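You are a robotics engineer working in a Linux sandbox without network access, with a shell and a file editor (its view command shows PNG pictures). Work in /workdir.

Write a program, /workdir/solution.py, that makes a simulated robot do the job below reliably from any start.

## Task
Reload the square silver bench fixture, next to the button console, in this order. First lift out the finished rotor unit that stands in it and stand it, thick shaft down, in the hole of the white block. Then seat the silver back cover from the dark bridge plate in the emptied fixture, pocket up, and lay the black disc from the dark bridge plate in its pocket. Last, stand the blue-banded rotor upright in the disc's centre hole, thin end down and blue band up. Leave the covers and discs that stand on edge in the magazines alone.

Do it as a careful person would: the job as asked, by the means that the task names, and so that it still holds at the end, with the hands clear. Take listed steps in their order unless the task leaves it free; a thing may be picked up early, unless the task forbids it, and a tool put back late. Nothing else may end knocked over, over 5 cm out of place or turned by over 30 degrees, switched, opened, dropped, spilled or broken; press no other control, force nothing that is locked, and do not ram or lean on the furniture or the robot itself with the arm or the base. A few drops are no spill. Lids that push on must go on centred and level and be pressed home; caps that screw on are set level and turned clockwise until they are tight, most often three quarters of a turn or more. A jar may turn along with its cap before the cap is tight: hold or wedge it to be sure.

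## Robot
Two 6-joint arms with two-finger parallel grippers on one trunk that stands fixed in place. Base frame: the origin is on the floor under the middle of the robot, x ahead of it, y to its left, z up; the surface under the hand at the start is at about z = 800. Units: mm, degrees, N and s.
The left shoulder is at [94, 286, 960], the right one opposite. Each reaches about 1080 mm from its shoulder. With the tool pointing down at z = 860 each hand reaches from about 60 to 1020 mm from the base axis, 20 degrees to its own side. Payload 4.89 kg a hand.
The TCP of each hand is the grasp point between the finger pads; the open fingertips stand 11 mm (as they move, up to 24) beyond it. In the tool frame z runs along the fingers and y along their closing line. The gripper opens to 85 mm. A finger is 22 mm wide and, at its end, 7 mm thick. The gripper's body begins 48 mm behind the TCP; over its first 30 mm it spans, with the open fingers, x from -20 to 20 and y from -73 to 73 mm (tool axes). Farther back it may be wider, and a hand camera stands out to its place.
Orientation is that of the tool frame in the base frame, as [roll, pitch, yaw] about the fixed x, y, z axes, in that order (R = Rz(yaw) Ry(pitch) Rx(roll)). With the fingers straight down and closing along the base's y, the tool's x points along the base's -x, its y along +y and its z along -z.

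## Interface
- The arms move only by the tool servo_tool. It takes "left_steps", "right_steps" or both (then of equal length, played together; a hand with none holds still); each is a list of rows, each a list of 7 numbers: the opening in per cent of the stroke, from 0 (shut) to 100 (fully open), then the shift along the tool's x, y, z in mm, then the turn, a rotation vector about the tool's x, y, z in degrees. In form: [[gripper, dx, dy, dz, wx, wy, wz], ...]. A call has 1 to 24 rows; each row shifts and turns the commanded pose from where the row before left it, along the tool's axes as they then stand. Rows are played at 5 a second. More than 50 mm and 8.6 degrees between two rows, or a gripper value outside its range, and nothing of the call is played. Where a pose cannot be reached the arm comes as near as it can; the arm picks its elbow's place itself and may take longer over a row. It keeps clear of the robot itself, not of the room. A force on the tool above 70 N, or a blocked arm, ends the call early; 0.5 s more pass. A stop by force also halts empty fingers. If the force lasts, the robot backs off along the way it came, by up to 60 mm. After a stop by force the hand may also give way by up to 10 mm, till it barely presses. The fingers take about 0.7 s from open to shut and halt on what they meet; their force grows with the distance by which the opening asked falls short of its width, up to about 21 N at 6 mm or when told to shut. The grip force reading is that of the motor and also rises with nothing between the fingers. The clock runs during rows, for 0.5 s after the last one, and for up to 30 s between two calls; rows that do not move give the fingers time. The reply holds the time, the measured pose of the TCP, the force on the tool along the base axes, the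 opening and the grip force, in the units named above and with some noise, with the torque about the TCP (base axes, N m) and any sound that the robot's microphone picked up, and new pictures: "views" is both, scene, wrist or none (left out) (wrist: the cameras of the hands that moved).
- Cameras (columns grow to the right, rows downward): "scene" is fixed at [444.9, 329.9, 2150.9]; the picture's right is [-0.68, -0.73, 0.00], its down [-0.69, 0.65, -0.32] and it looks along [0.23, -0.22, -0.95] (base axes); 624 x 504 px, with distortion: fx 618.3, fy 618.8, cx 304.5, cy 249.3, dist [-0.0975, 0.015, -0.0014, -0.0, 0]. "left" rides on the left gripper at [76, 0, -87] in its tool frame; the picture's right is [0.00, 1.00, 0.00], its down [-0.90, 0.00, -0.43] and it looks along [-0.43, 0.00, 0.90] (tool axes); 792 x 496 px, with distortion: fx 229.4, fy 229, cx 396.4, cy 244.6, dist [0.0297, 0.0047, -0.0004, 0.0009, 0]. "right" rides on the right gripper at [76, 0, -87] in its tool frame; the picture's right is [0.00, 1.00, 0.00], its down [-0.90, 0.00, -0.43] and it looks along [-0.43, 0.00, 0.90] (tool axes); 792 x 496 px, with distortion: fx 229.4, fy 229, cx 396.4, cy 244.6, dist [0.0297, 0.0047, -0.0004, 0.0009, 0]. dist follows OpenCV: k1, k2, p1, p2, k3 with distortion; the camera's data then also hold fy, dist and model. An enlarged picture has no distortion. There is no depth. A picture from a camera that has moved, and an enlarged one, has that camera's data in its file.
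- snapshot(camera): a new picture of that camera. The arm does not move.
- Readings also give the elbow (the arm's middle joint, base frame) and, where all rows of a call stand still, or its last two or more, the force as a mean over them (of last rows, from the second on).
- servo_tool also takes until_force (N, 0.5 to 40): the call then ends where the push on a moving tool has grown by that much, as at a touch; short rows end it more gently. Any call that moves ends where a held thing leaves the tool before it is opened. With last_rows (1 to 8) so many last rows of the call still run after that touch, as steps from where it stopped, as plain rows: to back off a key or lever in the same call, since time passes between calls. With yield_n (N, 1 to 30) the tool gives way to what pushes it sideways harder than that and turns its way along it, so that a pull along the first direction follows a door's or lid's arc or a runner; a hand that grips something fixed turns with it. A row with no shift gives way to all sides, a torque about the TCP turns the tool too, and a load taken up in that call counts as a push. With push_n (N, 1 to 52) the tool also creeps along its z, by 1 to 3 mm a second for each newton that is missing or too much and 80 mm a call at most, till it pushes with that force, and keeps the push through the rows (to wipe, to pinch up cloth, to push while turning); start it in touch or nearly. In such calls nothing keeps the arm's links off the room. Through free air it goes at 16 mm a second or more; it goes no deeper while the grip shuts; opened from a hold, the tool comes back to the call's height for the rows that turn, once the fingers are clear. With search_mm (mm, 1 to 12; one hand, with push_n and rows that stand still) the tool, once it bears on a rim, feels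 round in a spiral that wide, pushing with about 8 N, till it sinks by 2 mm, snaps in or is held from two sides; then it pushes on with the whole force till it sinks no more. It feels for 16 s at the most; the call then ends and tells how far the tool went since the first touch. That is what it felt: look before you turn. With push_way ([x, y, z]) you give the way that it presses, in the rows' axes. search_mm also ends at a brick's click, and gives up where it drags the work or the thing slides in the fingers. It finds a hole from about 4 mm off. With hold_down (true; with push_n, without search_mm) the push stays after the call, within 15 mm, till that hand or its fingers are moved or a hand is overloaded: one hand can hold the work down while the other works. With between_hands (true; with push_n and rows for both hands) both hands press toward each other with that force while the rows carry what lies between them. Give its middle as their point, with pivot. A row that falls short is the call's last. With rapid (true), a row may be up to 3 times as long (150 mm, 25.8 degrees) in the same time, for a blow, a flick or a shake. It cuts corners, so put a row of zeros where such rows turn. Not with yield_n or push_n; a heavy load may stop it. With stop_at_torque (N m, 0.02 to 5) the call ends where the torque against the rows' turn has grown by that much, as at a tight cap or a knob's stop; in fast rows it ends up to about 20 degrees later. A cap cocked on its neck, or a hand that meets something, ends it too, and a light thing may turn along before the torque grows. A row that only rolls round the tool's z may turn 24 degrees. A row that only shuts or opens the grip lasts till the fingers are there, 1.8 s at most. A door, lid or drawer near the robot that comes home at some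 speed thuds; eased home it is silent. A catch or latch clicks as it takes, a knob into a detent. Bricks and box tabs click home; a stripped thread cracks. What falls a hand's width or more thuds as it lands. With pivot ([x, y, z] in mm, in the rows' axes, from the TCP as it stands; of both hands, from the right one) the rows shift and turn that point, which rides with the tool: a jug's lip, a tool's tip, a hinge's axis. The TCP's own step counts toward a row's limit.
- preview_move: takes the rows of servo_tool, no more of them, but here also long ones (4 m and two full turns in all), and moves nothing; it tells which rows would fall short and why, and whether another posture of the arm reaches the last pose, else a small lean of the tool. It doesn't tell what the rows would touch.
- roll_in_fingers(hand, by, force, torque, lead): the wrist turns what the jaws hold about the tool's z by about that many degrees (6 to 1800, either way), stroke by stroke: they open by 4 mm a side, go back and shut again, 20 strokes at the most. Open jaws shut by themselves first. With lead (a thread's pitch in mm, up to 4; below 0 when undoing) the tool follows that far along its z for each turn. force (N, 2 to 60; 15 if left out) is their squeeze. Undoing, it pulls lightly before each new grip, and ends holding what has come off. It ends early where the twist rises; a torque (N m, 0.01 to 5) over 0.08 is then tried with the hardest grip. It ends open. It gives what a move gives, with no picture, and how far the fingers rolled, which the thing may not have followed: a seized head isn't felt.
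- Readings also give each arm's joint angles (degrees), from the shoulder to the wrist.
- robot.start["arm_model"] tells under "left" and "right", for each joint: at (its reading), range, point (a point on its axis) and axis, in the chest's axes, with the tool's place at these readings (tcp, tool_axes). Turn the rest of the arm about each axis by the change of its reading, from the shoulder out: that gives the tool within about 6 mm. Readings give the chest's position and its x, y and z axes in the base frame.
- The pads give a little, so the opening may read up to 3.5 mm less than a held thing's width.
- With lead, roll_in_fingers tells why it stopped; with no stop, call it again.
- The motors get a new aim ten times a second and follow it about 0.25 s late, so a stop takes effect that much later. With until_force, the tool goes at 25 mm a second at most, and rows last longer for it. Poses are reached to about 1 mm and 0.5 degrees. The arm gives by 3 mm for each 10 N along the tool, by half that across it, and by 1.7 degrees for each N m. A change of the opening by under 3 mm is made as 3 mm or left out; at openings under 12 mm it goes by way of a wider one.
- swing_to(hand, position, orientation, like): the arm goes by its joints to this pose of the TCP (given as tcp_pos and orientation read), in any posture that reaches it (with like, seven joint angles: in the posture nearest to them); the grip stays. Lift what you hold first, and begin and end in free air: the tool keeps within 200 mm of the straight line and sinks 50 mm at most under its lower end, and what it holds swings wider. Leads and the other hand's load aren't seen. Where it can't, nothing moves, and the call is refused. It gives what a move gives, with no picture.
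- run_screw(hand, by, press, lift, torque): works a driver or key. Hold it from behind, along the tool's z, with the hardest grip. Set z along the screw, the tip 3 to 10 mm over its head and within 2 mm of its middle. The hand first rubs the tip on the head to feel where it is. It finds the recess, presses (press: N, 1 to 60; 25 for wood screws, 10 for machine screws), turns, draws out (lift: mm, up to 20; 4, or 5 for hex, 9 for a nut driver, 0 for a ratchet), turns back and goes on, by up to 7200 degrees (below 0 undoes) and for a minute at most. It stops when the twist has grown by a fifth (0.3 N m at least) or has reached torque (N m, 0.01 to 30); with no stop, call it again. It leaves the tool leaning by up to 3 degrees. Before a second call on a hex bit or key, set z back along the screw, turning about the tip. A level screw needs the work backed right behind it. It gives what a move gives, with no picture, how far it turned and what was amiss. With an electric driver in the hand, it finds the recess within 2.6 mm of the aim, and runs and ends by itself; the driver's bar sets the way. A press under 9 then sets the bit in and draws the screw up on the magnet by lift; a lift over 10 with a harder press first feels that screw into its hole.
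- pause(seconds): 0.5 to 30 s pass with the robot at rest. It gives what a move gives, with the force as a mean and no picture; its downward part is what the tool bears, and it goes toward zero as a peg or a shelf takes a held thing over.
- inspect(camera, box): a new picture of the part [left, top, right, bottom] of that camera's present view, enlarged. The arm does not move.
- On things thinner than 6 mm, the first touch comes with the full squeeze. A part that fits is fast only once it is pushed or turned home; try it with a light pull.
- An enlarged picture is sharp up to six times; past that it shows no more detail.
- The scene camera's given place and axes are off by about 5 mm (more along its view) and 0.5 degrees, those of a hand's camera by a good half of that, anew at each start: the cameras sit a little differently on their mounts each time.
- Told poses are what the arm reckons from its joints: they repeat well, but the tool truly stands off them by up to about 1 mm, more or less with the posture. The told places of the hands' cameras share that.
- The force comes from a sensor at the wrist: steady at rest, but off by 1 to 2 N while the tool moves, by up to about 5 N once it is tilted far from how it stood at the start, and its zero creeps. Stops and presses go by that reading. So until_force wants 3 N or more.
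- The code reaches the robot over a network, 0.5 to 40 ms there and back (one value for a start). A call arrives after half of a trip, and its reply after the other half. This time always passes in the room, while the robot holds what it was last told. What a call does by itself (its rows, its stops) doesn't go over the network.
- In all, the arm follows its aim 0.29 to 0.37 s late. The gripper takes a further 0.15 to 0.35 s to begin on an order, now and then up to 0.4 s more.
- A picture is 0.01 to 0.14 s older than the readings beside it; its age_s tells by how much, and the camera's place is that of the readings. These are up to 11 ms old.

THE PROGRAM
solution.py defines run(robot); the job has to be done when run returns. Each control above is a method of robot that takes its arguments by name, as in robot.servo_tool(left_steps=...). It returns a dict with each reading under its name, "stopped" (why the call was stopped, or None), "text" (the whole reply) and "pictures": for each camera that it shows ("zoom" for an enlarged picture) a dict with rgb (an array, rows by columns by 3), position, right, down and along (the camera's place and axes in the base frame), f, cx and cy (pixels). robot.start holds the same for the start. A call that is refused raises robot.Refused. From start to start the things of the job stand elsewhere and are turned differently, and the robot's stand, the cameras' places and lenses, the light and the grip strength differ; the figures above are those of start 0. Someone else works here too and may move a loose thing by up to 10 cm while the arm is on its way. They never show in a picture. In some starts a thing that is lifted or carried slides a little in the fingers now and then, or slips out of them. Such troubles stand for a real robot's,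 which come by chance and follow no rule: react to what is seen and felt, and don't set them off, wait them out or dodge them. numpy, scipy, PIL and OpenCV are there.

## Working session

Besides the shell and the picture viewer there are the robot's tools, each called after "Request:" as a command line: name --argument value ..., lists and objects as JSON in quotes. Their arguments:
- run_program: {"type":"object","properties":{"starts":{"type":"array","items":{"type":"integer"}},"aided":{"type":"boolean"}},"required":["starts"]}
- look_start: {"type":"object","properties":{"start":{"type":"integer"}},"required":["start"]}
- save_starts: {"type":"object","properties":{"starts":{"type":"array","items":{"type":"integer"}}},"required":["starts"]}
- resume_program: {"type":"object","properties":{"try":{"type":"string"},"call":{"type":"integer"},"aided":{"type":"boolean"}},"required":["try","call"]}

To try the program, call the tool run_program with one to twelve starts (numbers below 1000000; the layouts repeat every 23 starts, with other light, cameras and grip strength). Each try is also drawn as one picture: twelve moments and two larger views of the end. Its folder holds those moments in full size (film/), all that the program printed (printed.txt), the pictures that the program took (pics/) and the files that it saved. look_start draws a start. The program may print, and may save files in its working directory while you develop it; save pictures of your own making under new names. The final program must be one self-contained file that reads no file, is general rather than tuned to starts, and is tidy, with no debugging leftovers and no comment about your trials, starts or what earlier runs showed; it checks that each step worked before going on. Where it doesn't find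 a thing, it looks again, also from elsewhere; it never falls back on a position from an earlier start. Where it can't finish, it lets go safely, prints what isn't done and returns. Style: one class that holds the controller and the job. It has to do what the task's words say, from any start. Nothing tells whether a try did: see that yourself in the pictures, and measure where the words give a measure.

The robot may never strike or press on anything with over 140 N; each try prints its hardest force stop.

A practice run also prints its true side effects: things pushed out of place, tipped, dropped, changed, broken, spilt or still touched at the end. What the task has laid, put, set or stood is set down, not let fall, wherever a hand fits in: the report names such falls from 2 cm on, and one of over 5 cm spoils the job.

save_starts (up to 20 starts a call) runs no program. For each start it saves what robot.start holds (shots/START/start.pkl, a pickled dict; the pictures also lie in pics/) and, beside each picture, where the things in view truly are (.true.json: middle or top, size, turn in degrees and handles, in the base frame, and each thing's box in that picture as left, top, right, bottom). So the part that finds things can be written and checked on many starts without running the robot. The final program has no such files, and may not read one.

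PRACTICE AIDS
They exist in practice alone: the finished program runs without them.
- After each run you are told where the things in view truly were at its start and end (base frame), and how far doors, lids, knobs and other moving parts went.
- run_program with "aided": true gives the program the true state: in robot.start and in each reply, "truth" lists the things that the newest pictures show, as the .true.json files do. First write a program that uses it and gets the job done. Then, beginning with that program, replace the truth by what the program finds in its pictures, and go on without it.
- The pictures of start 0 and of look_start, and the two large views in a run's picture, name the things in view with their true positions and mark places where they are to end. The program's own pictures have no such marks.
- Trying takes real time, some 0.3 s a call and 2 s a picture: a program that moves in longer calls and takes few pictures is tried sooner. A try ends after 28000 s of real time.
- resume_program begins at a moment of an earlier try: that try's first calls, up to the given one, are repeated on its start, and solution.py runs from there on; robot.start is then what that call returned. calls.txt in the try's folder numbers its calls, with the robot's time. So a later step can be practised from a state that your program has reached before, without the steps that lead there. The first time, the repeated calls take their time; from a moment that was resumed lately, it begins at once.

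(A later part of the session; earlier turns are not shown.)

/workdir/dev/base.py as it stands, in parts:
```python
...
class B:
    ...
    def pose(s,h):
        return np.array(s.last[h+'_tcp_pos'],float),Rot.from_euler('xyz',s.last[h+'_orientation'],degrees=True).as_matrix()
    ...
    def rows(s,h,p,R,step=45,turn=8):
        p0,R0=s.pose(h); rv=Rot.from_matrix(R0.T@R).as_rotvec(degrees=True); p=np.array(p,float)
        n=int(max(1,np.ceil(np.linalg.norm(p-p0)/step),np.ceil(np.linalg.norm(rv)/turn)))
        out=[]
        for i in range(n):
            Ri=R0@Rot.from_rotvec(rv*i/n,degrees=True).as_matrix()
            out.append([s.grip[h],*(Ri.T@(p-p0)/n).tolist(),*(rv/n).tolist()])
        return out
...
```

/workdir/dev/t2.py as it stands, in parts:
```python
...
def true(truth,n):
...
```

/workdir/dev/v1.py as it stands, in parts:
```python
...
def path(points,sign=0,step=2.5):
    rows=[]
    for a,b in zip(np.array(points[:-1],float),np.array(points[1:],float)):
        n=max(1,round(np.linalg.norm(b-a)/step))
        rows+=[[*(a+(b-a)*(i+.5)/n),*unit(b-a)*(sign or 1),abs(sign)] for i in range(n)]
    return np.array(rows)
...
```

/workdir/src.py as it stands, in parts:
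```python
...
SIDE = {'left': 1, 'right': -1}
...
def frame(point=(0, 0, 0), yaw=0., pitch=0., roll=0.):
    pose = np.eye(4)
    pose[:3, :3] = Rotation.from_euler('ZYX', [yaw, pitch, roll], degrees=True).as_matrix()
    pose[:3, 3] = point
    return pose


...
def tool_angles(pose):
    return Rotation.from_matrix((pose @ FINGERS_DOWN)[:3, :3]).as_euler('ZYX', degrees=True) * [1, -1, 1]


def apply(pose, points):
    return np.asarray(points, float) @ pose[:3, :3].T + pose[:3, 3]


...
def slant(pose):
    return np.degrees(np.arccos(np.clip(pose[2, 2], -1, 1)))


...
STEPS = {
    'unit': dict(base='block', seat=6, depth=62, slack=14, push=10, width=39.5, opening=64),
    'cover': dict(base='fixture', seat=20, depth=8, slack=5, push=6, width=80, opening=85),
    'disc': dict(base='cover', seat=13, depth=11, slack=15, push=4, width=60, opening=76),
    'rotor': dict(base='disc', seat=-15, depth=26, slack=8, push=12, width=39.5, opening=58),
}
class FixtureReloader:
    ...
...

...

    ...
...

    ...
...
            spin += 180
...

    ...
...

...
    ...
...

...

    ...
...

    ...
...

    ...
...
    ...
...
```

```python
                if self.in_base(name):
                    self.look(hand, base)
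                    if self.seated(name):
                        return
                elif troubled:
                    self.survey(base)
                if base in STEPS and not self.seated(base):
                    self.bring(base)
                troubled = False
                self.move(name)
            except (RuntimeError, self.robot.Refused) as trouble:
                print(f'{name}: {trouble}; trying again')
                troubled = True
        raise LookupError(f'the {name} would not go in')

    def move(self, name):
        """Takes the thing to its seat or, where no grip allows that, to where it can be taken anew."""
        plan = self.plan(name, self.at[name], self.seats(name), True)
        if plan:
            self.pick(name, *plan[1:])
            self.insert()
            return
        rests = self.rests(name)
        plan = self.plan(name, self.at[name], rests, False)
        if not plan:
            raise RuntimeError('no hand can take it')
        self.pick(name, *plan[1:])
        self.lay_down(rests)

    def review(self, name):
        """Looks again for the loose things that may have been moved, other than the one in work."""
        for other in ('block', 'rotor', 'cover', 'disc'):
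            if other != name and not self.seated(other):
                self.find(other)

    def finish(self):
        for action in (self.set_aside, self.put_down_here, lambda: self.park('left'), lambda: self.park('right')):
            try:
                action()
            except (LookupError, RuntimeError, self.robot.Refused) as trouble:
                print(f'While clearing the hands: {trouble}')

    def seat(self, name):
        base = self.at[STEPS[name]['base']]
        return frame(base[:3, 3] + STEPS[name]['seat'] * UP, direction(base[:, 0]))

    def in_base(self, name):
        return name in STEPS and norm(self.at[name][:2, 3] - self.seat(name)[:2, 3]) < 25

    def seated(self, name):
        if not self.in_base(name):
            return False
        error = self.at[name][:3, 3] - self.seat(name)[:3, 3]
        aside, high, tilt = {'unit': (8, 6, 7), 'cover': (4.5, 3, 3), 'disc': (5, 3.5, 5), 'rotor': (5, 6, 6)}[name]
        return norm(error[:2]) < aside and abs(error[2]) < high and slant(self.at[name]) < tilt

    # Taking and setting down

    def pick(self, name, hand, grip):
        step = STEPS[name]
        standoff = self.standoff(name, self.at[name])
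        expected = self.at[name] @ grip
        self.opening[hand] = step['opening']
        self.travel(hand, backed(expected, standoff))
        if not self.look(hand, name, exact=True):
            raise RuntimeError('it has been moved')
        pose = self.at[name] @ grip
        self.settle(hand, backed(pose, standoff))
        if not self.follow(hand, pose, 5, until_force=8):
            self.settle(hand, pose)
        elif norm(self.tcp(hand)[:3, 3] - pose[:3, 3]) > 8:
            self.follow(hand, backed(pose, standoff), 10)
            raise RuntimeError('the fingers met something')
        self.fingers(hand, 0)
        self.held = hand, name, inv(self.tcp(hand)) @ self.at.pop(name)
        planned = self.middle(name, self.held_pose())
        if (abs(self.gap(hand) - step['width']) > 5 or not self.check_hold()
                or norm(self.middle(name, self.held_pose()) - planned) > 10):
            self.release()
            raise RuntimeError('the grip missed')
        pose = self.tcp(hand)
        for rise in range(20, 130, 10):
            lifted = self.within_reach(hand, shifted(pose, rise * UP))
            if self.room(hand, lifted, self.obstacles(), self.gap(hand), self.held) > 22:
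                break
        self.go(hand, lifted, 8)

    def insert(self):
        hand, name, _ = self.held
        step = STEPS[name]
        base, high, low = step['base'], step['depth'] + 35, step['depth'] + 7
        if name == 'unit':
            self.leave_console()
        for nudge in (0, 0, 1.5, -1.5, 0, 3, -3):
            self.travel(hand, self.tool_for(self.landing(self.seats(name), True), high))
            if not self.check_hold():
                raise RuntimeError('it cannot be made out in the hand')
            if not self.look(hand, base) and base == 'block':
                self.leave_console(always=True)
                self.find(base)
                continue
            goal = self.landing(self.seats(name), True)
            self.travel(hand, self.tool_for(goal, high))
            self.follow(hand, self.tool_for(goal, low), 5, until_force=8)
            if self.check_hold() and self.line_up(goal, low, nudge):
                self.check_hold()
                if self.held_pose()[2, 3] - self.seat(name)[2, 3] < step['slack']:
                    self.release()
                    return
            self.go(hand, shifted(self.tcp(hand), (goal[2, 3] + high - self.held_pose()[2, 3]) * UP), 8)
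        raise RuntimeError('it does not go in')

    def line_up(self, goal, low, nudge):
        """Centres the held thing just over its seat and lowers it until it bears; False if the seat is off."""
        hand, name, _ = self.held
        step = STEPS[name]
        before = self.seat(name)
        if not self.look(hand, step['base'], exact=True) and step['base'] == 'block':
            return False
        ahead = frame(yaw=tool_angles(self.tcp(hand))[0])[:3, 0]
        goal = shifted(self.seat(name) @ inv(before) @ goal, nudge * ahead)
        over = self.tool_for(goal, low)
        if norm(self.held_pose()[:3, 3] - goal[:3, 3] - low * UP) > 8:
            return False
        self.settle(hand, over)
        if not self.follow(hand, self.tool_for(goal, step['slack'] + 2), 3, until_force=step['push']):
            self.follow(hand, self.tool_for(goal, -7), 1.5, until_force=step['push'])
        return True

    def leave_console(self, always=False):
        """Carries the held thing out in front of the fixture, so that its way leads over no button."""
        hand, name, _ = self.held
        here = self.held_pose()[:3, 3]
        if always or apply(inv(self.station()), here)[0] < 100:
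            front = apply(self.station(), (200, 0, 0))
            self.travel(hand, shifted(self.tcp(hand), (front - here) * [1, 1, 0]))

    def lay_down(self, rests):
        hand = self.held[0]
        self.travel(hand, self.tool_for(self.landing(rests, False), 40))
        self.check_hold()
        goal = self.landing(rests, False)
        self.travel(hand, self.tool_for(goal, 30))
        if not self.follow(hand, self.tool_for(goal, 12), 4, until_force=6):
            self.follow(hand, self.tool_for(goal, -15), 1.5, until_force=6)
        self.release()

    def set_aside(self):
        if self.held:
            self.lay_down(self.rests(self.held[1]))

    def put_down_here(self):
        if self.held:
            hand = self.held[0]
            self.follow(hand, shifted(self.tcp(hand), (BENCH - self.tcp(hand)[2, 3]) * UP), 3, until_force=8)
            self.release()

    def release(self):
        hand, name, _ = self.held
        self.at[name], self.held = self.held_pose(), None
        self.fingers(hand, STEPS[name]['opening'])
        self.follow(hand, self.within_reach(hand, backed(self.tcp(hand), self.standoff(name, self.at[name]))), 10)

    def held_pose(self):
        return self.tcp(self.held[0]) @ self.held[2]

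    def tool_for(self, goal, height):
        """The tool pose that has the held thing so high over the goal."""
        return shifted(goal @ inv(self.held[2]), height * UP)

    @staticmethod
    def standoff(name, pose):
        return 90 if name in SHAFTS and slant(pose) < 45 else 55

    # Planning

    def seats(self, name):
        return [(0, self.seat(name) @ frame(yaw=yaw)) for yaw in range(0, 360, 90 if name == 'cover' else 15)]

    def rests(self, name):
        """Free places on the bench from which the thing can be taken to its seat, with their costs."""
        tilt, height = LYING.get(name, (0, SIZE[name][1] / 2))
        obstacles, rests = self.obstacles([name]), []
        for y, yaw in itertools.product((20, 100, 180), range(0, 360, 45)):
            pose = self.station() @ frame((CLEAR_STRIP, y, height), yaw, tilt) @ frame((0, 0, -SIZE[name][1] / 2))
            spheres = self.spheres(name, pose)
            if self.distance(spheres, obstacles) > 15:
                plan = self.plan(name, pose, self.seats(name), True, 1)
                rests.append((plan[0] if plan else 200, pose))
        return rests

    def grips(self, name, pose, seating):
        """Yields a cost and a tool pose in the thing's frame for each way to hold it."""
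        if name in SHAFTS:
            best_angle, best_height, angles = (65, 83, (65, 70)) if name == 'unit' else (55, 74, (45, 55, 65))
            heights, flips = (best_height,), (0,)
            if not seating:
                best_angle, angles, flips = 90, range(min(angles) + 10, 142, 8), (0, 180)
                heights = (best_height, best_height - 12, best_height + 10) + ((50,) if name == 'rotor' else ())
            down = direction(-pose[2, :2])
            leans = range(-180, 180, 15) if slant(pose) < 45 else (0, -12, 12, -24, 24, -36, 36)
            for angle, height, lean, flip, back in itertools.product(angles, heights, leans, flips, (9, 15)):
                cost = abs(angle - best_angle) / 2 + abs(height - best_height) + back - 9 + flip / 30
                grip = frame(yaw=down + lean) @ tool((0, 0, height), 0, angle) @ frame((0, 0, -back), flip)
                yield cost + (abs(lean) / 2 if slant(pose) >= 45 else 0), grip
            return
        low, lead, turn = (10, 11, 90) if name == 'cover' else (1.8, 8, 15)
        reach = fingertip(STEPS[name]['width'] - 1)
        for tilt, yaw in itertools.product(range(0, 57, 4), range(0, 360, turn)):
            c, s = np.cos(np.radians(tilt)), np.sin(np.radians(tilt))
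            point = lead * c * min(1, tilt / 40) - reach * s, 0, low + reach * c + 11 * s
            yield tilt / 2, frame(yaw=yaw) @ tool(point, 0, tilt)

    def plan(self, name, pose, goals, seating, enough=40):
        """The cost, hand and grip that best take the thing from its pose to one of the goals, or None."""
        step = STEPS[name]
        inside = norm(pose[:2, 3] - self.seat(name)[:2, 3]) < 25
        obstacles = self.obstacles([name] + (self.bases(name) if inside else []))
        standoff = self.standoff(name, pose)
        plans, landings = [], {}
        for cost, grip in sorted(self.grips(name, pose, seating), key=lambda option: option[0]):
            if plans and (len(plans) >= enough or cost > min(plan[0] for plan in plans)):
                break
            taking, hold = pose @ grip, self.aligned(name, inv(grip))
            for hand in SIDE:
                way = [backed(taking, standoff * part) for part in (0, .5, 1)] + [shifted(taking, 20 * UP)]
                strain = self.strain(hand, way, obstacles, step['opening'])
                if strain is None or self.room(hand, taking, obstacles, step['width']) < 0:
                    continue
                key = hand, (hold.round(2) + 0.).tobytes()
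                if key not in landings:
                    landings[key] = self.best_goal((hand, name, hold), goals, seating)
                if landings[key]:
                    plans.append((cost + strain + landings[key][0], hand, grip))
        return min(plans, key=lambda plan: plan[0], default=None)

    def best_goal(self, held, goals, seating, heading=None):
        hand, name, hold = held
        step = STEPS[name]
        obstacles = self.obstacles([name] + (self.bases(name) if seating else []))
        options = []
        for cost, goal in goals:
            pose = goal @ inv(hold)
            way = [pose, shifted(pose, (step['depth'] * seating + 40) * UP), backed(pose, self.standoff(name, goal))]
            strain = self.strain(hand, way, obstacles, step['opening'], seating)
            if strain is not None:
                swing = 0 if heading is None else abs(wrapped(tool_angles(pose)[0] - heading)) / 8
                options.append((cost + strain + swing, goal))
        return min(options, key=lambda option: option[0], default=None)

    def landing(self, goals, seating):
        best = self.best_goal(self.held, goals, seating, tool_angles(self.tcp(self.held[0]))[0])
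        if not best:
            raise RuntimeError('the arm cannot set it down as it is held')
        return best[1]

    def strain(self, hand, way, obstacles, gap, floor=True):
        """A cost for how tight and awkward these tool poses are; None if one cannot be had."""
        room = 1e3
        for pose in way:
            room = min(room, self.room(hand, pose, obstacles, gap, finger_floor=floor))
            if room < 3:
                return None
        stretched = any(self.arm(hand, pose, 28) is None for pose in way)
        twist = abs(wrapped(tool_angles(way[0])[0] - direction(way[0][:3, 3] - self.shoulder[hand])))
        return 1.5 * max(0, 25 - room) + 6 * stretched + twist / 15

    @staticmethod
    def bases(name):
        names = []
        while name in STEPS:
            name = STEPS[name]['base']
            names.append(name)
        return names

    @staticmethod
    def aligned(name, hold):
        """Spins a thing about its axis, as far as its shape allows, to have its y along the closing line."""
        spin = direction(hold[1, :2]) - 90
        if name in SHAFTS and (hold[2, :2] @ frame(yaw=spin)[:2, 0]) < 0:
            spin += 180
        return hold @ frame(yaw=90 * round(spin / 90) if name == 'cover' else spin)

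    # Keeping clear

    def station(self):
        """The fixture's frame or, before it is found, the middle of the bench ahead of the robot."""
        return self.at.get('fixture', frame((600, 100, BENCH)))

    def obstacles(self, skip=()):
        groups = [(SOLIDS[name], pose) for name, pose in self.at.items() if name not in skip]
        groups.append((FURNITURE, self.station()))
        return (np.array([part for parts, _ in groups for part in parts], float),
                np.array([inv(pose)[:3] for parts, pose in groups for _ in parts]))

    @staticmethod
    def distance(spheres, obstacles):
        parts, into = obstacles
        x, y, z = np.moveaxis(into[:, :, :3] @ spheres[:, :3].T + into[:, :, 3:], 1, 0)
        mx, my, hx, hy, radius, _, foot, top = parts.T[..., None]
        aside = np.maximum(np.maximum(abs(x - mx) - hx, abs(y - my) - hy), np.hypot(x, y) - radius)
        above = np.maximum(foot - z, z - top)
        outside = np.hypot(np.maximum(aside, 0), np.maximum(above, 0))
        return (outside + np.minimum(np.maximum(aside, above), 0) - spheres[:, 3]).min()

    @staticmethod
    def spheres(name, pose):
        """Points round the rims of a thing, as spheres of no size."""
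        angles = np.arange(12) * np.pi / 6
        points = [np.c_[radius * np.cos(angles), radius * np.sin(angles), np.full(12, z)]
                  for *_, radius, _, foot, top in SOLIDS[name] for z in (foot, top)]
        return np.c_[apply(pose, np.vstack(points)), np.zeros(12 * len(points))]

    def arm(self, hand, pose, least_bend=12):
        """Spheres round the wrist and forearm for a tool pose; None if it is out of the arm's easy range."""
        along, side = pose[:3, 2], SIDE[hand]
        wrist = pose[:3, 3] - 242 * along
        reach = wrist - self.shoulder[hand]
        if norm(reach[:2]) < 250:
            return None
        swing = np.arctan2(reach[1], reach[0]) + side * np.arcsin(134 / norm(reach[:2]))
        out, across = np.array([[np.cos(swing), np.sin(swing), 0], [-np.sin(swing), np.cos(swing), 0]])
        if abs(along @ across) > .93:
            return None
        link = np.cross(along, across) / np.sqrt(1 - (along @ across) ** 2)
        r, z = (reach - 100 * link) @ out, (reach - 100 * link)[2]
        bend = np.arccos(np.clip((r * r + z * z - 425 ** 2 - 392 ** 2) / (2 * 425 * 392), -1, 1))
        if not least_bend < np.degrees(bend) < 150 or np.cross(link, along) @ pose[:3, 1] < -.94:
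            return None
        lift = np.arctan2(r, z) - np.arctan2(392 * np.sin(bend), 425 + 392 * np.cos(bend))
        elbow = self.shoulder[hand] + 425 * (np.sin(lift) * out + np.cos(lift) * UP)
        second = wrist - 100 * link
        first = second + 127 * side * across
        middles = [wrist, wrist - 25 * along, second, second - 22 * link, (first + second) / 2, first,
                   first + 25 * side * across, .8 * first + .2 * elbow, .6 * first + .4 * elbow]
        return np.c_[middles, np.full(len(middles), 46)]

    def room(self, hand, pose, obstacles, gap, held=None, least_bend=12, finger_floor=True):
        """The clearance of arm, hand and load at a tool pose. The fingertips need only stay off the surface."""
        links = self.arm(hand, pose, least_bend)
        if links is None:
            return -1e3
        spheres = hand_spheres(gap)
        spheres[:, :3] = apply(pose, spheres[:, :3])
        spheres = np.vstack([spheres, links] + ([self.spheres(held[1], pose @ held[2])] if held else []))
        on_plate = spheres[:, 0] + spheres[:, 3] > self.station()[0, 3] + PLATE_EDGE
        height = spheres[:, 2] - spheres[:, 3] - np.where(on_plate, PLATE, BENCH)
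        if finger_floor and height[:16].min() < -1.5:
            return -1.
        return min(self.distance(spheres, obstacles), height[16:].min())

    def within_reach(self, hand, pose):
        """The pose, drawn toward the shoulder if the arm falls short of it."""
        inward = (self.shoulder[hand] - pose[:3, 3]) * [1, 1, 0]
        nearer = (shifted(pose, inward * distance / norm(inward)) for distance in range(0, 200, 5))
        return next((near for near in nearer if self.arm(hand, near, 9) is not None), pose)

    # Moving

    def tcp(self, hand):
        roll, pitch, yaw = self.reading[hand + '_orientation']
        return frame(self.reading[hand + '_tcp_pos'], yaw, pitch, roll)

    def gap(self, hand):
        return self.reading[hand + '_finger_gap']

    def servo(self, hand, rows, **options):
        """Plays the rows and tells whether they were stopped. Raises if the held thing is lost."""
        self.pictures = {}
        for first in range(0, len(rows), 24):
            self.reading = self.robot.servo_tool(**{hand + '_steps': rows[first:first + 24]}, **options)
            stopped = self.reading['stopped'] or ''
            if self.held and self.held[0] == hand and ('left the tool' in stopped or self.gap(hand) < 4):
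                self.reading = self.robot.pause(seconds=2)
                if self.gap(hand) < STEPS[self.held[1]]['width'] - 5:
                    self.release()
                    raise RuntimeError('it slipped out of the fingers')
            if stopped:
                return True
        return False

    def fingers(self, hand, opening):
        self.opening[hand] = opening
        for count in (1, 2):
            self.servo(hand, [[opening / .85, 0, 0, 0, 0, 0, 0]] * count)

    def between(self, hand, start, end, step, turn):
        """Poses from start to end, with the hand rolling the way that keeps its last joint in range."""
        angles = []
        for pose in (start, end):
            ahead = direction(pose[:3, 3] - self.shoulder[hand]) + 12 * SIDE[hand]
            heading, tilt, lean = tool_angles(pose)
            angles.append(np.array([ahead + wrapped(heading - ahead), tilt, lean]))
        shift, change = end[:3, 3] - start[:3, 3], angles[1] - angles[0]
        count = int(max(norm(shift) / step, np.hypot(abs(change[0]) + abs(change[2]), change[1]) / turn)) + 1
        return [tool(start[:3, 3] + shift * i / count, *(angles[0] + change * i / count)) for i in range(1, count + 1)]

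    def follow(self, hand, goal, step, **options):
        """Goes straight to a pose at so many mm a row, and tells whether something stopped it."""
        poses = [self.tcp(hand)] + self.between(hand, self.tcp(hand), goal, step, 6 if self.held else 8)
        moves = [inv(a) @ b for a, b in zip(poses, poses[1:])]
        rows = [[self.opening[hand] / .85, *move[:3, 3].tolist(),
                 *Rotation.from_matrix(move[:3, :3]).as_rotvec(degrees=True).tolist()] for move in moves]
        return self.servo(hand, rows, **options)

    def go(self, hand, goal, step):
        if self.follow(hand, goal, step):
            raise RuntimeError('the arm was stopped on its way')

    def settle(self, hand, goal):
        for _ in range(2):
            error = inv(self.tcp(hand)) @ goal
            if norm(error[:3, 3]) > .5 or Rotation.from_matrix(error[:3, :3]).magnitude() > .005:
                self.go(hand, goal, 8)

    def travel(self, hand, goal):
        """Goes to a pose clear of all that is known: straight if it can, else up, across and down."""
        held = self.held if self.held and self.held[0] == hand else None
        obstacles, start = self.obstacles(), self.tcp(hand)
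        gap = self.gap(hand) if held else max(self.gap(hand), self.opening[hand])

        def room(*poses):
            return min(self.room(hand, pose, obstacles, gap, held, 3, False) for pose in poses)

        def clear(a, b, least):
            return all(room(pose) > least - 1.5 for pose in self.between(hand, a, b, 20, 7))

        wanted = 28
        at_start, at_goal = min(wanted, room(start)), min(wanted, room(goal))
        way = [goal] if clear(start, goal, max(8, min(at_start, at_goal))) else None
        for height in max(start[2, 3], goal[2, 3]) + np.array([0, 25, 50, 80, 120, 170, 230]):
            if way:
                break
            a, b = (self.within_reach(hand, shifted(pose, (height - pose[2, 3]) * UP)) for pose in (start, goal))
            if clear(a, b, wanted) and clear(start, a, min(at_start, 10)) and clear(b, goal, min(at_goal, 10)):
                way = [a, b, goal]
        if not way:
            raise RuntimeError('there is no clear way')
        for other in SIDE:
            if other != hand and not np.allclose(goal, self.parked(hand)):
                self.park(other)
        for pose in way:
            if norm(pose - self.tcp(hand)) > 2 or pose is goal:
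                self.go(hand, pose, 30 if held else 45)
        self.settle(hand, goal)

    @staticmethod
    def parked(hand):
        return tool((430, 470 * SIDE[hand], 1090))

    def park(self, hand):
        if not (self.held and self.held[0] == hand) and norm(self.tcp(hand)[:3, 3] - self.parked(hand)[:3, 3]) > 20:
            self.travel(hand, self.parked(hand))

    # Finding things

    @staticmethod
    def middle(name, pose):
        return apply(pose, (0, 0, SIZE[name][1] / 2))

    def find(self, name):
        """Places a thing roughly, with the scene camera if that sees it."""
        if name in self.at:
            for hand in SIDE:
                self.park(hand)
            if self.look('scene', name):
                return
        if not any(True for _ in self.sightings(name)):
            raise LookupError(f'the {name} is nowhere to be seen')

    def survey(self, name):
        """Measures a thing from close by, searching for it if need be. Returns the hand that saw it."""
        for _ in itertools.chain([None], self.sightings(name)):
            hand = self.view(name, self.at[name])
            if hand and self.look(hand, name):
                for other, pose in list(self.at.items()):
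                    near = norm(self.middle(other, pose) - self.middle(name, self.at[name])) < 170
                    if near and other not in (name, 'fixture') and name in STEPS and not self.in_base(other):
                        self.look(hand, other)
                return hand
        raise LookupError(f'the {name} is nowhere to be seen')

    def sightings(self, name):
        """Searches with the scene camera, then with the hands, and yields each time the thing seems found."""
        (x0, x1), (y0, y1) = WORK_AREA

        def areas(columns, rows):
            half = (x1 - x0) / columns / 2, (y1 - y0) / rows / 2
            return [(apply(self.station(), (x0 + half[0] * (2 * i + 1), y0 + half[1] * (2 * j + 1), 3)), half)
                    for i in range(columns) for j in range(rows)]

        def confirmed(camera, places):
            guesses = [guess for place in places for guess in self.search(camera, name, *place)]
            tried = []
            for _, pose in sorted(guesses, key=lambda guess: -guess[0]):
                middle = self.middle(name, pose)
                if len(tried) < 4 and sum(norm(middle - other) < 30 for other in tried) < 2:
                    tried.append(middle)
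                    if self.look(camera, name, pose):
                        return True
            return False

        last = self.middle(name, self.at[name]) if name in self.at else self.station()[:3, 3]
        for _ in range(2):
            for hand in SIDE:
                self.park(hand)
            if confirmed('scene', areas(2, 2)):
                yield
        places = sorted(areas(3, 4), key=lambda place: norm(place[0] - last))
        for place in [] if self.held else [(np.r_[last[:2], BENCH + 3], (110, 110))] + places:
            hand = self.view('disc', frame(place[0]), 250)
            if hand and confirmed(hand, [place]):
                yield

    def view(self, name, pose, nearest=110):
        """Brings a hand's camera over a thing and returns that hand, or None if neither gets there."""
        middle, obstacles = self.middle(name, pose), self.obstacles()
        best_tilt = 45 if name in SHAFTS and slant(pose) < 45 else 5
        options = []
        for hand, tilt, aside, extra in itertools.product(SIDE, (5, 15, 25, 35, 45, 55), (0, -30, 30), (0, 40, 90)):
            reach = middle - self.shoulder[hand]
            goal = backed(tool(middle, direction(reach) + aside, tilt), nearest + extra)
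            waiting = norm(self.tcp(hand)[:3, 3] - self.parked(hand)[:3, 3]) < 20
            cost = abs(tilt - best_tilt) + abs(aside) / 3 + extra / 3 + norm(reach) / 15 + 10 * waiting
            options.append((cost, hand, goal))
        for _, hand, goal in sorted(options, key=lambda option: option[0]):
            if self.room(hand, goal, obstacles, 85, least_bend=20) > 35:
                self.opening[hand] = 85
                self.travel(hand, goal)
                return hand
        return None

    def search(self, camera, name, centre, half):
        """Scored guesses at where the thing rests in an area, however it is turned."""
        yaws = {'disc': [0], 'rotor': [0], 'fixture': range(-21, 22, 7)}.get(name, range(0, 90, 8))
        poses = [frame(centre, yaw) for yaw in yaws]
        if name in SHAFTS and 'fixture' in self.at:
            tilt, height = LYING[name]
            poses += [frame(centre + height * UP, yaw, tilt) @ frame((0, 0, -80)) for yaw in range(0, 360, 8)]
        spans = [(-half[0], half[0]), (-half[1], half[1])]
        corners = itertools.product(*[(low - 50, high + 50) for low, high in spans], (0, 100))
        picture = self.picture(camera, centre + np.array(list(corners)))
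        if not picture:
            return []
        model = 'capped' if name == 'unit' else name
        guesses = self.scan(picture, model, poses, grid(4, *spans, (0, 0)), 2.4, self.covers(camera, name))
        others = [self.middle(other, pose) for other, pose in self.at.items()
                  if other not in [name, 'fixture'] + self.bases(name) and name != 'fixture']
        return [(score, pose) for score, pose in guesses
                if all(norm(self.middle(name, pose) - other) > 30 for other in others)][:12]

    def look(self, camera, name, guess=None, exact=False):
        """Measures a resting thing near where it is thought to be, and tells whether it is there."""
        guess = self.at[name] if guess is None else guess
        middle = self.middle(name, guess)
        picture = self.picture(camera, self.bounds(name, guess, 8 if exact else 30))
        if not picture:
            return False
        covers = self.covers(camera, name)
        model = 'capped' if name == 'unit' and camera == 'scene' else name
        lying = name in SHAFTS and slant(guess) > 45
        yaws = range(-8, 9, 4) if lying else [0] if model in ('disc', 'rotor', 'unit') else range(-45, 45, 5)
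        poses = [turned(guess, middle, yaw * UP) for yaw in yaws]
        if exact:
            score, pose = self.match(picture, model, [guess], 1, [(-5, 5), (-5, 5), (-1, 1)], (3, 3, 1, .1, .1, 2),
                                     middle, covers)
        elif camera == 'scene' or name in ('block', 'fixture'):
            score, pose = self.match(picture, model, poses, 2, [(-28, 28), (-28, 28), (-4 * (camera in SIDE), 0)],
                                     (5, 5, 3, .1, 5 * lying + .1, 5), middle, covers)
        else:
            score, pose = self.match_freely(picture, name, poses, middle, covers)
        if score < LEAST_MATCH[name]:
            return False
        self.at[name] = pose
        return True

    def match_freely(self, picture, name, poses, middle, covers):
        """Fits a thing that may rest on something or askew, and levels it if it is all but level."""
        spans = [(-30, 30), (-30, 30), (-max(6, middle[2] - BENCH - SIZE[name][1] / 2), 27)]
        spread = 5, 5, 5, 6, 6, 6
        score, pose = self.match(picture, name, poses, 3, spans, spread, middle, covers)
        if score < LEAST_MATCH[name] + .1:
            tilts = [tilt * frame(yaw=yaw + tilt)[:3, 0] for tilt in (12, 24) for yaw in range(0, 360, 60)]
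            askew = [turned(pose, middle, tilt) for pose in poses[::2] for tilt in tilts]
            score, pose = max((score, pose), self.match(picture, name, askew, 4, spans, spread, middle, covers),
                              key=lambda result: result[0])
        axis = pose[:3, 2]
        level = UP if slant(pose) < 45 else axis * [1, 1, 0] / norm(axis[:2])
        turn = np.degrees(np.cross(axis, level))
        if norm(turn) < 2 and score >= LEAST_MATCH[name]:
            middle = self.middle(name, pose)
            return self.fit(picture, name, turned(pose, middle, turn), (3, 3, 3, .1, .1, 3), middle, covers, 1)
        return score, pose

    def check_hold(self):
        """Measures how the thing now sits in the fingers, and tells whether it could."""
        hand, name, _ = self.held
        tcp, guess = self.tcp(hand), self.held_pose()
        picture = self.picture(hand, self.bounds(name, guess, 12))
        pivot = apply(tcp, (0, 0, 8))
        poses = [turned(guess, pivot, angle * tcp[:3, 1]) for angle in range(-27, 28, 3)]
        score, pose = self.match(picture, name, poses, 1.2, [(-18, 18), (0, 0), (-18, 18)], (4, 1.5, 4, 1.5, 6, 1.5),
                                 pivot, self.covers(hand, name), tcp[:3, :3])
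        if score >= LEAST_MATCH[name]:
            self.held = hand, name, self.aligned(name, inv(tcp) @ pose)
        return score >= LEAST_MATCH[name]

    def calibrate(self, hand):
        """Corrects the place of a hand's camera by where it sees the finger pads."""
        for opening in (85, 70, 55):
            self.fingers(hand, opening)
            tcp, edges = self.tcp(hand), pads(self.gap(hand))
            picture = self.picture(hand, apply(tcp, np.vstack([edges[:, :3] + shift for shift in (-10, 10)])))
            score, pose = self.match(picture, edges, [tcp], 1, [(-10, 10), (-10, 10), (-14, 14)],
                                     (4, 4, 4, .25, .25, .25), picture['pose'][:3, 3], [], tcp[:3, :3])
            if score > LEAST_MATCH['pads']:
                self.mount[hand] = inv(pose) @ tcp @ self.mount[hand]
                return
        raise LookupError(f'the {hand} camera does not show the fingers')

    @staticmethod
    def bounds(name, pose, margin):
        radius, height = SIZE[name]
        return apply(pose, np.vstack([ring(radius + margin, z)[:, :3] for z in (-margin, height + margin)]))

    def covers(self, camera, name):
        """The solids, with their poses, that may hide a thing from a camera."""
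        covers = [(SOLIDS[other], pose) for other, pose in self.at.items() if other != name]
        if self.held and self.held[1] != name:
            covers.append((SOLIDS[self.held[1]], self.held_pose()))
        if camera in SIDE:
            covers.append((hand_solids(self.gap(camera)), self.tcp(camera)))
        return covers

    # Pictures

    def picture(self, camera, points):
        """The edges in an enlarged picture of these points; None if they are out of view."""
        lens = self.lens[camera]
        pose = self.tcp(camera) @ self.mount[camera] if camera in SIDE else self.mount[camera]
        local = apply(inv(pose), points)
        rays = local[:, :2] / np.maximum(local[:, 2:], 10)
        rays *= 1 + lens.get('dist', [0])[0] * np.minimum((rays ** 2).sum(1, keepdims=True), 1)
        size = np.array(lens['rgb'].shape[1::-1])
        spots = np.clip(rays * lens['f'] + [lens['cx'], lens['cy']], 0, size)
        if np.ptp(spots, axis=0).min() < 4:
            return None
        half = np.maximum(np.ptp(spots, axis=0), size / 6) / 2
        centre = np.clip((spots.min(0) + spots.max(0)) / 2, half, size - half)
        box = tuple(int(round(value)) for value in (*(centre - half), *(centre + half)))
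        if (camera, box) not in self.pictures:
            zoom = self.robot.inspect(camera=camera, box=list(box))['pictures']['zoom']
            lens = np.array([[zoom['f'], 0, zoom['cx']], [0, zoom['f'], zoom['cy']], [0, 0, 1]])
            self.pictures[camera, box] = dict(self.edges(zoom['rgb']), pose=pose, f=zoom['f'], rgb=zoom['rgb'],
                                              projection=lens @ inv(pose)[:3], trees={})
        return self.pictures[camera, box]

    @staticmethod
    def edges(rgb):
        """Edge points to a fraction of a pixel, and the way toward their brighter side."""
        grey = cv2.GaussianBlur(np.log(rgb.astype(np.float32) @ np.float32([.55, .3, .15]) + 70), (0, 0), 1.2)
        gx, gy = cv2.Sobel(grey, -1, 1, 0), cv2.Sobel(grey, -1, 0, 1)
        strength = np.hypot(gx, gy)
        gain = 100 / max(np.percentile(strength, 30), .015)
        scaled = [np.clip(g * gain, -23000, 23000).astype(np.int16) for g in (gx, gy)]
        on = cv2.Canny(*scaled, 300, 600, L2gradient=True) > 0
        pixels = np.argwhere(on)[:, ::-1]
        ways = np.c_[gx[on], gy[on]] / strength[on][:, None]
        a, b, c = (map_coordinates(strength, (pixels + k * ways).T[::-1], order=1) for k in (-1, 0, 1))
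        peak = np.clip((c - a) / np.maximum(4 * b - 2 * a - 2 * c, 1e-6), -.7, .7)
        return dict(pixels=pixels, spots=pixels + peak[:, None] * ways, ways=ways)

    @staticmethod
    def project(picture, points):
        image = points @ picture['projection'][:, :3].T + picture['projection'][:, 3]
        return image[:, :2] / image[:, 2:]

    def outline(self, picture, model, pose, covers):
        """The model's edge samples that the camera sees: points, pixels, normals, and which have a bright side."""
        eye = picture['pose'][:3, 3]
        if isinstance(model, str):
            samples, covers = [EDGES[model]], [(SOLIDS[model], pose)] + covers
            x, y, _ = apply(inv(pose), eye)
            for (radius, foot, top), side in itertools.product(BARRELS.get(model, []), (-1, 1)):
                if np.hypot(x, y) > 1.2 * radius:
                    angle = np.arctan2(y, x) + side * np.arccos(radius / np.hypot(x, y))
                    flank = radius * np.cos(angle), radius * np.sin(angle)
                    samples.append(line((*flank, foot), (*flank, top), 0, 2))
            model = np.vstack(samples)
        points = apply(pose, model[:, :3])
        far = norm(eye - points, axis=1, keepdims=True)
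        sight = points[:, None] + ((eye - points) / far)[:, None] * np.minimum(.8 * 1.22 ** np.arange(28), far)[..., None]
        seen = (points - eye) @ picture['pose'][:3, 2] > 20
        for parts, place in covers:
            x, y, z = np.moveaxis(apply(inv(place), sight), -1, 0)
            r = np.hypot(x, y)
            for mx, my, hx, hy, radius, bore, foot, top in parts if r.min() < 130 else []:
                seen &= ~((abs(x - mx) < hx - .15) & (abs(y - my) < hy - .15) & (r < radius - .15) & (r > bore + .15)
                          & (z > foot + .1) & (z < top - .1)).any(1)
        points, model = points[seen], model[seen]
        pixels = self.project(picture, points)
        along = self.project(picture, points + .1 * model[:, 3:6] @ pose[:3, :3].T) - pixels
        normals = np.c_[along[:, 1], -along[:, 0]] / (norm(along, axis=1, keepdims=True) + 1e-9)
        return points, pixels, normals, model[:, 6] > 0

    def scan(self, picture, model, poses, shifts, tolerance, covers):
        """Tries every pose at every shift, and returns the best of each with their scores, best first."""
        height, width, _ = picture['rgb'].shape
        far = norm(poses[0][:3, 3] - picture['pose'][:3, 3])
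        blur = max(1., tolerance * picture['f'] / far)
        # How near each pixel is to an edge: by direction with its sign, by direction alone, and to blue.
        maps = np.zeros((37, height, width), np.float32)
        angles = np.arctan2(picture['ways'][:, 1], picture['ways'][:, 0])
        for sector in range(24):
            blank = np.ones((height, width), np.uint8)
            blank[tuple(picture['pixels'][np.cos(angles - sector * np.pi / 12) > .96].T[::-1])] = 0
            maps[sector] = np.exp(-.5 * np.minimum(cv2.distanceTransform(blank, cv2.DIST_L2, 3) / blur, 6) ** 2)
        maps[24:36] = np.maximum(maps[:12], maps[12:24])
        for nearness in maps[:36]:
            nearness -= .6 * cv2.blur(nearness, (int(12 * blur),) * 2)
        red, _, blue = np.moveaxis(picture['rgb'].astype(np.float32), -1, 0)
        maps[36] = cv2.dilate(np.float32(blue - red > .28 * (blue + red + 20)), np.ones((int(3 * blur),) * 2))
        projection = picture['projection'] + np.outer([.5, .5, 0], picture['projection'][2])
        tiles = np.unique(np.round((shifts - shifts.mean(0)) / (.35 * far)), axis=0, return_inverse=True)[1].ravel()
        guesses = []
        for tile, pose in itertools.product(range(tiles.max() + 1), poses):
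            part = shifts[tiles == tile]
            points, _, normals, signed = self.outline(picture, model, shifted(pose, part.mean(0)), covers)
            if len(points) < 30:
                continue
            sectors = np.round(np.arctan2(normals[:, 1], normals[:, 0]) * 12 / np.pi).astype(int)
            some = np.linspace(0, len(points) - 1, 120).astype(int)
            points, layers = points[some] - part.mean(0), np.where(signed, sectors % 24, 24 + sectors % 12)[some]
            if isinstance(model, str) and model == 'rotor' and far > 300:
                points, layers = np.vstack([points, [apply(pose, BLUE_BAND)] * 20]), np.r_[layers, [36] * 20]
            x, y, z = (np.float32(projection[:, :3] @ points.T + projection[:, 3:])[:, None]
                       + np.float32(projection[:, :3] @ part.T)[..., None])
            rows, columns = np.int32((y / z).clip(0, height - 1)), np.int32((x / z).clip(0, width - 1))
            scores = maps.take((np.int32(layers) * height + rows) * width + columns).mean(1)
            for _ in range(2):
                best = scores.argmax()
                guesses.append((scores[best], shifted(pose, part[best])))
                scores[abs(part - part[best]).max(1) < 3 * tolerance] = -1
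        return sorted(guesses, key=lambda guess: -guess[0])

    def fit(self, picture, model, pose, spread, pivot, covers, tolerance, axes=np.eye(3)):
        """Draws a pose onto the nearest edges, by about the spread (mm and degrees along the axes) at most.

        Returns the share of the outline that then has an edge, in the direction where that is least, and the pose.
        """
        stiffness = 1 / np.r_[spread[:3], np.radians(spread[3:])] ** 2
        limit = np.array(picture['rgb'].shape[1::-1]) - 3
        total = np.zeros(6)
        for tolerance in np.r_[np.geomspace(tolerance, .5, 5), .5, .5, .5]:
            points, pixels, normals, signed = self.outline(picture, model, pose, covers)
            shown = ((pixels > 2) & (pixels < limit)).all(1)
            points, pixels, normals, signed = points[shown], pixels[shown], normals[shown], signed[shown]
            if len(points) < 30 or len(picture['spots']) < 30:
                return 0., pose
            scale = ((points - picture['pose'][:3, 3]) @ picture['pose'][:3, 2]).mean() / picture['f']
            width = max(tolerance / scale, 1.2)
            weight = 3 * 2 ** (round(2 * np.log2(width)) / 2)
            if weight not in picture['trees']:
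                picture['trees'][weight] = cKDTree(np.c_[picture['spots'], weight * picture['ways']])
            apart, index = picture['trees'][weight].query(
                [np.c_[pixels, weight * normals], np.c_[pixels, weight * np.where(signed[:, None], normals, -normals)]])
            hit = np.exp(-.5 * (apart.min(0) / width) ** 2)
            miss = ((picture['spots'][np.choose(apart.argmin(0), index)] - pixels) * normals).sum(1) * scale
            slope = np.stack([((self.project(picture, points + .1 * axis) - pixels) * normals).sum(1)
                              for axis in np.eye(3)], 1) * scale / .1
            slope = np.c_[slope @ axes, np.cross(points - pivot, slope) @ axes]
            trust = hit / (width * scale) ** 2
            change = np.linalg.solve(slope.T @ (slope * trust[:, None]) + np.diag(stiffness),
                                     slope.T @ (trust * miss) - stiffness * total)
            total += change
            pose = shifted(turned(pose, pivot, np.degrees(axes @ change[3:])), axes @ change[:3])
        shares = np.linalg.solve(normals.T @ normals + 1e-3 * np.eye(2), normals.T @ (normals * hit[:, None]))
        return np.linalg.eigvals(shares).real.min(), pose

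    def match(self, picture, model, poses, step, spans, spread, pivot, covers, axes=np.eye(3)):
        """Scans the poses over the spans and fits the likeliest; returns the best score and pose."""
        guesses = self.scan(picture, model, poses, grid(step, *spans) @ axes.T, .7 * step, covers)
        fits = [self.fit(picture, model, pose, spread, pivot, covers, max(step, 1.2), axes) for _, pose in guesses[:5]]
        return max(fits, key=lambda result: result[0], default=(0., poses[0]))


def run(robot):
    FixtureReloader(robot).run()
```

```text
New file created successfully at /workdir/src.py
```

```bash
cd /workdir; cat > dev/hooks.py <<'E'


# ---------------- development hooks (not part of the final program)
import pickle as _pk, time as _tm, traceback as _tb, builtins as _bi
np.set_printoptions(precision=1, suppress=True, linewidth=200)
_NAMES={'unit':'pressed rotor unit','capped':'pressed rotor unit','cover':'back cover','disc':'inertia disc','rotor':'blue banded rotor','fixture':'bench fixture nest','block':'unit stand well'}
_log=open('log.txt','w')
def _p(*a):
    _log.write(' '.join(map(str,a))+'\n'); _log.flush()
def print(*a):
    _p('PRINT',*a); _bi.print(*a)
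class _Spy:
    def __init__(s,r): s.r=r; s.start=r.start; s.Refused=r.Refused; s.truth={}; s.note(r.start)
    def note(s,x):
        for t in x.get('truth',[]): s.truth[t['name']]=t
        return x
    def __getattr__(s,k): return lambda **a: s.note(getattr(s.r,k)(**a))
class Dev(FixtureReloader):
    n=0; ctx=''
    def err(s,model,pose):
        t=s.robot.truth.get(_NAMES.get(model)) if isinstance(model,str) else None
        if not t: return ''
        z={'unit':80,'capped':80,'rotor':80,'cover':12,'disc':4.3,'block':6,'fixture':20}[model]
        return 'err %s tilt %.1f/%s'%(apply(pose,(0,0,z))-np.array(t.get('centre') or t['top']),slant(pose),t.get('tilt'))
    def match(s,picture,model,poses,step,spans,spread,pivot,covers,axes=np.eye(3)):
        t=_tm.process_time(); sc,pose=super().match(picture,model,poses,step,spans,spread,pivot,covers,axes); s.n+=1
        nm=model if isinstance(model,str) else 'pads'
        _p('  [%03d] t%.0f %s %s %.2f at %s %s (%.1fs)'%(s.n,s.reading['t'],s.ctx,nm,sc,pose[:3,3],s.err(model,pose),_tm.process_time()-t))
        im=(255*(picture['rgb'][...,::-1]/255.)**.75).astype(np.uint8)
        for q in s.outline(picture,model,pose,covers)[1]:
            if np.abs(q).max()<5000: cv2.circle(im,tuple(np.round(q*8).astype(int)),10,(0,255,0),-1,cv2.LINE_AA,3)
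        cv2.putText(im,'%d %s %s %.2f'%(s.n,s.ctx,nm,sc),(5,25),0,.8,(0,255,255),2); cv2.imwrite('m%03d.jpg'%s.n,im)
        ok,png=cv2.imencode('.png',picture['rgb'])
        _pk.dump(dict(png=png,pic={k:picture[k] for k in('pose','f','projection')},args=(model,poses,step,spans,spread,pivot,covers,axes),ctx=s.ctx,result=(sc,pose),truth=dict(s.robot.truth)),open('m%03d.pkl'%s.n,'wb'))
        return sc,pose
    def look(s,camera,name,guess=None,exact=False):
        s.ctx=camera[0]+(':exact' if exact else ':wide'); return super().look(camera,name,guess,exact)
    def check_hold(s):
        s.ctx=s.held[0][0]+':held'; old=s.held[2]; r=super().check_hold(); new=s.held[2]; nm=s.held[1]
        d=s.middle(nm,new)-s.middle(nm,old); a=np.degrees(np.arccos(min(1,old[:3,2]@new[:3,2])))
        if norm(d)>2 or a>1.5: _p('     slid',d,'%.1f deg'%a)
        return r
    def search(s,camera,name,centre,half):
        t=_tm.process_time(); g=super().search(camera,name,centre,half)
        _p('  search',camera,name,centre[:2],['%.2f %s'%(a,s.middle(name,b)[:2].round()) for a,b in g[:1]],'%.1fs'%(_tm.process_time()-t)); return g
    def pick(s,name,hand,grip):
        _p('PICK',name,hand,tool_angles(s.at[name]@grip),'grip at',grip[:3,3]); return super().pick(name,hand,grip)
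    def release(s):
        h,n,_=s.held; _p('RELEASE',n,'off seat',s.held_pose()[:3,3]-s.seat(n)[:3,3],'slant %.1f'%slant(s.held_pose()),'tool',tool_angles(s.tcp(h)),'F',s.reading[h+'_wrist_force']); return super().release()
    def seated(s,name):
        r=super().seated(name)
        if s.in_base(name): _p('  seated?',name,r,s.at[name][:3,3]-s.seat(name)[:3,3],'%.1f'%slant(s.at[name]))
        return r
    def servo(s,hand,rows,**o):
        try: return super().servo(hand,rows,**o)
        finally:
            st=s.reading['stopped']
            if st: _p('  stop t%.0f'%s.reading['t'],'touch' if 'as was asked' in st else st[:110],s.reading[hand+'_tcp_pos'],s.reading[hand+'_wrist_force'],s.gap(hand))
    def move(s,name):
        _p('MOVE',name,'t%.0f'%s.reading['t']); return super().move(name)
def run(robot):
    try: Dev(_Spy(robot)).run()
    except Exception:
        _p(_tb.format_exc()); raise
E
cat > mk.sh <<'E'
#!/bin/sh
cat /workdir/src.py /workdir/dev/hooks.py $@ > /workdir/solution.py && python3 -m py_compile /workdir/solution.py
E
chmod +x mk.sh; ./mk.sh
cat > dev/off.py <<'E'
import sys,pickle,time; sys.path[:0]=['/workdir','/workdir/dev']
from src import *
import json
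np.set_printoptions(precision=1,suppress=True,linewidth=170)
def truth(s):
    T={}
    for c in ['scene','left','right']:
        for t in json.load(open(f'/workdir/shots/{s%23}/pics/000_{c}.true.json'))['things']: T[t['name']]=t
    return T
class Fake:
    class Refused(Exception): pass
    def __init__(s,k): s.start=pickle.load(open(f'/workdir/shots/{k}/start.pkl','rb'))
class Kin(FixtureReloader):
    verbose=True; picks=0
    def servo(s,hand,rows,**o):
        T=s.tcp(hand)
        for r in rows:
            assert norm(r[1:4])<=50 and norm(r[4:])<=8.6
            M=np.eye(4); M[:3,3]=r[1:4]; M[:3,:3]=Rotation.from_rotvec(r[4:],degrees=True).as_matrix(); T=T@M
            assert s.arm(hand,T,1) is not None,('reach',T[:3,3],tool_angles(T))
            if o and s.held and (T@s.held[2])[2,3]<s.floor(T@s.held[2]): stop=True; break
        else: stop=False
        s.reading=dict(s.reading); s.reading[hand+'_tcp_pos']=T[:3,3]; s.reading[hand+'_orientation']=Rotation.from_matrix(T[:3,:3]).as_euler('xyz',degrees=True)
        s.reading[hand+'_finger_gap']=rows[0][0]*.85 or s.width; return stop
    def floor(s,T):
        n=s.held[1]
        if norm(T[:2,3]-s.seat(n)[:2,3])<10: return s.seat(n)[2,3]+(8 if n=='disc' else 0)
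        return T[2,3]+(800-s.spheres(n,T)[:,2].min())
    def look(s,*a,**k): return True
    def check_hold(s): s.held=s.held[0],s.held[1],s.aligned(s.held[1],s.held[2]); return True
    def get_ready(s):
        for h in SIDE: s.park(h)
    def pick(s,name,hand,grip):
        s.width=STEPS[name]['width']; s.line+=' | %s %s %d,%d,%d'%(name,hand[0],*tool_angles(s.at[name]@grip).round()); return super().pick(name,hand,grip)
    def release(s):
        s.line+=' > %d,%d'%(*tool_angles(s.tcp(s.held[0])).round()[:2],); n=s.held[1]; super().release()
        if s.in_base(n): s.at[n][2,3]=s.seat(n)[2,3]
def make(k):
    j=Kin(Fake(k)); T=truth(k); F=T['bench fixture nest']['top']; j.line=''
    j.at['fixture']=frame([*F[:2],800]); j.at['unit']=frame([*F[:2],804])
    b=T.get('unit stand well',dict(top=[F[0]+480,F[1]-380],yaw=20)); j.at['block']=frame([*b['top'][:2],806],b['yaw'])
    for n,m in(('cover','back cover'),('disc','inertia disc')): j.at[n]=frame([*T[m]['centre'][:2],806],T[m]['yaw'])
    j.at['rotor']=frame(T['blue banded rotor']['centre'],0,90)@frame((0,0,-80)); return j
if __name__=='__main__':
    import src
    for k in map(int,sys.argv[1:]):
        j=make(k); t=time.time(); src.print=lambda *a: None if a[0].startswith('Done') else print('   ',*a); j.run(); print(k,j.line,'%.0fs'%(time.time()-t))
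E
OMP_NUM_THREADS=1 python3 dev/off.py 0 5 7
```

```text
0  | unit l -60,65,0 > -51,65 | cover l 1,20,0 > 0,20 | disc l -4,0,0 > -15,0 | rotor l 9,19,-25 > 0,21 | rotor l 0,-35,0 > 0,55 2s
5  | unit r 30,65,0 > 28,65 | cover l 33,44,0 > 0,44 | disc l -7,4,0 > -15,4 | rotor l 9,36,-15 > 0,37 | rotor l 0,-25,0 > 0,65 1s
7  | unit r 30,65,0 > 30,65 | cover l 3,32,0 > 0,32 | disc l -12,0,0 > -15,0 | rotor r 3,13,-12 > 0,13 | rotor l 0,-35,0 > 0,55 2s
```

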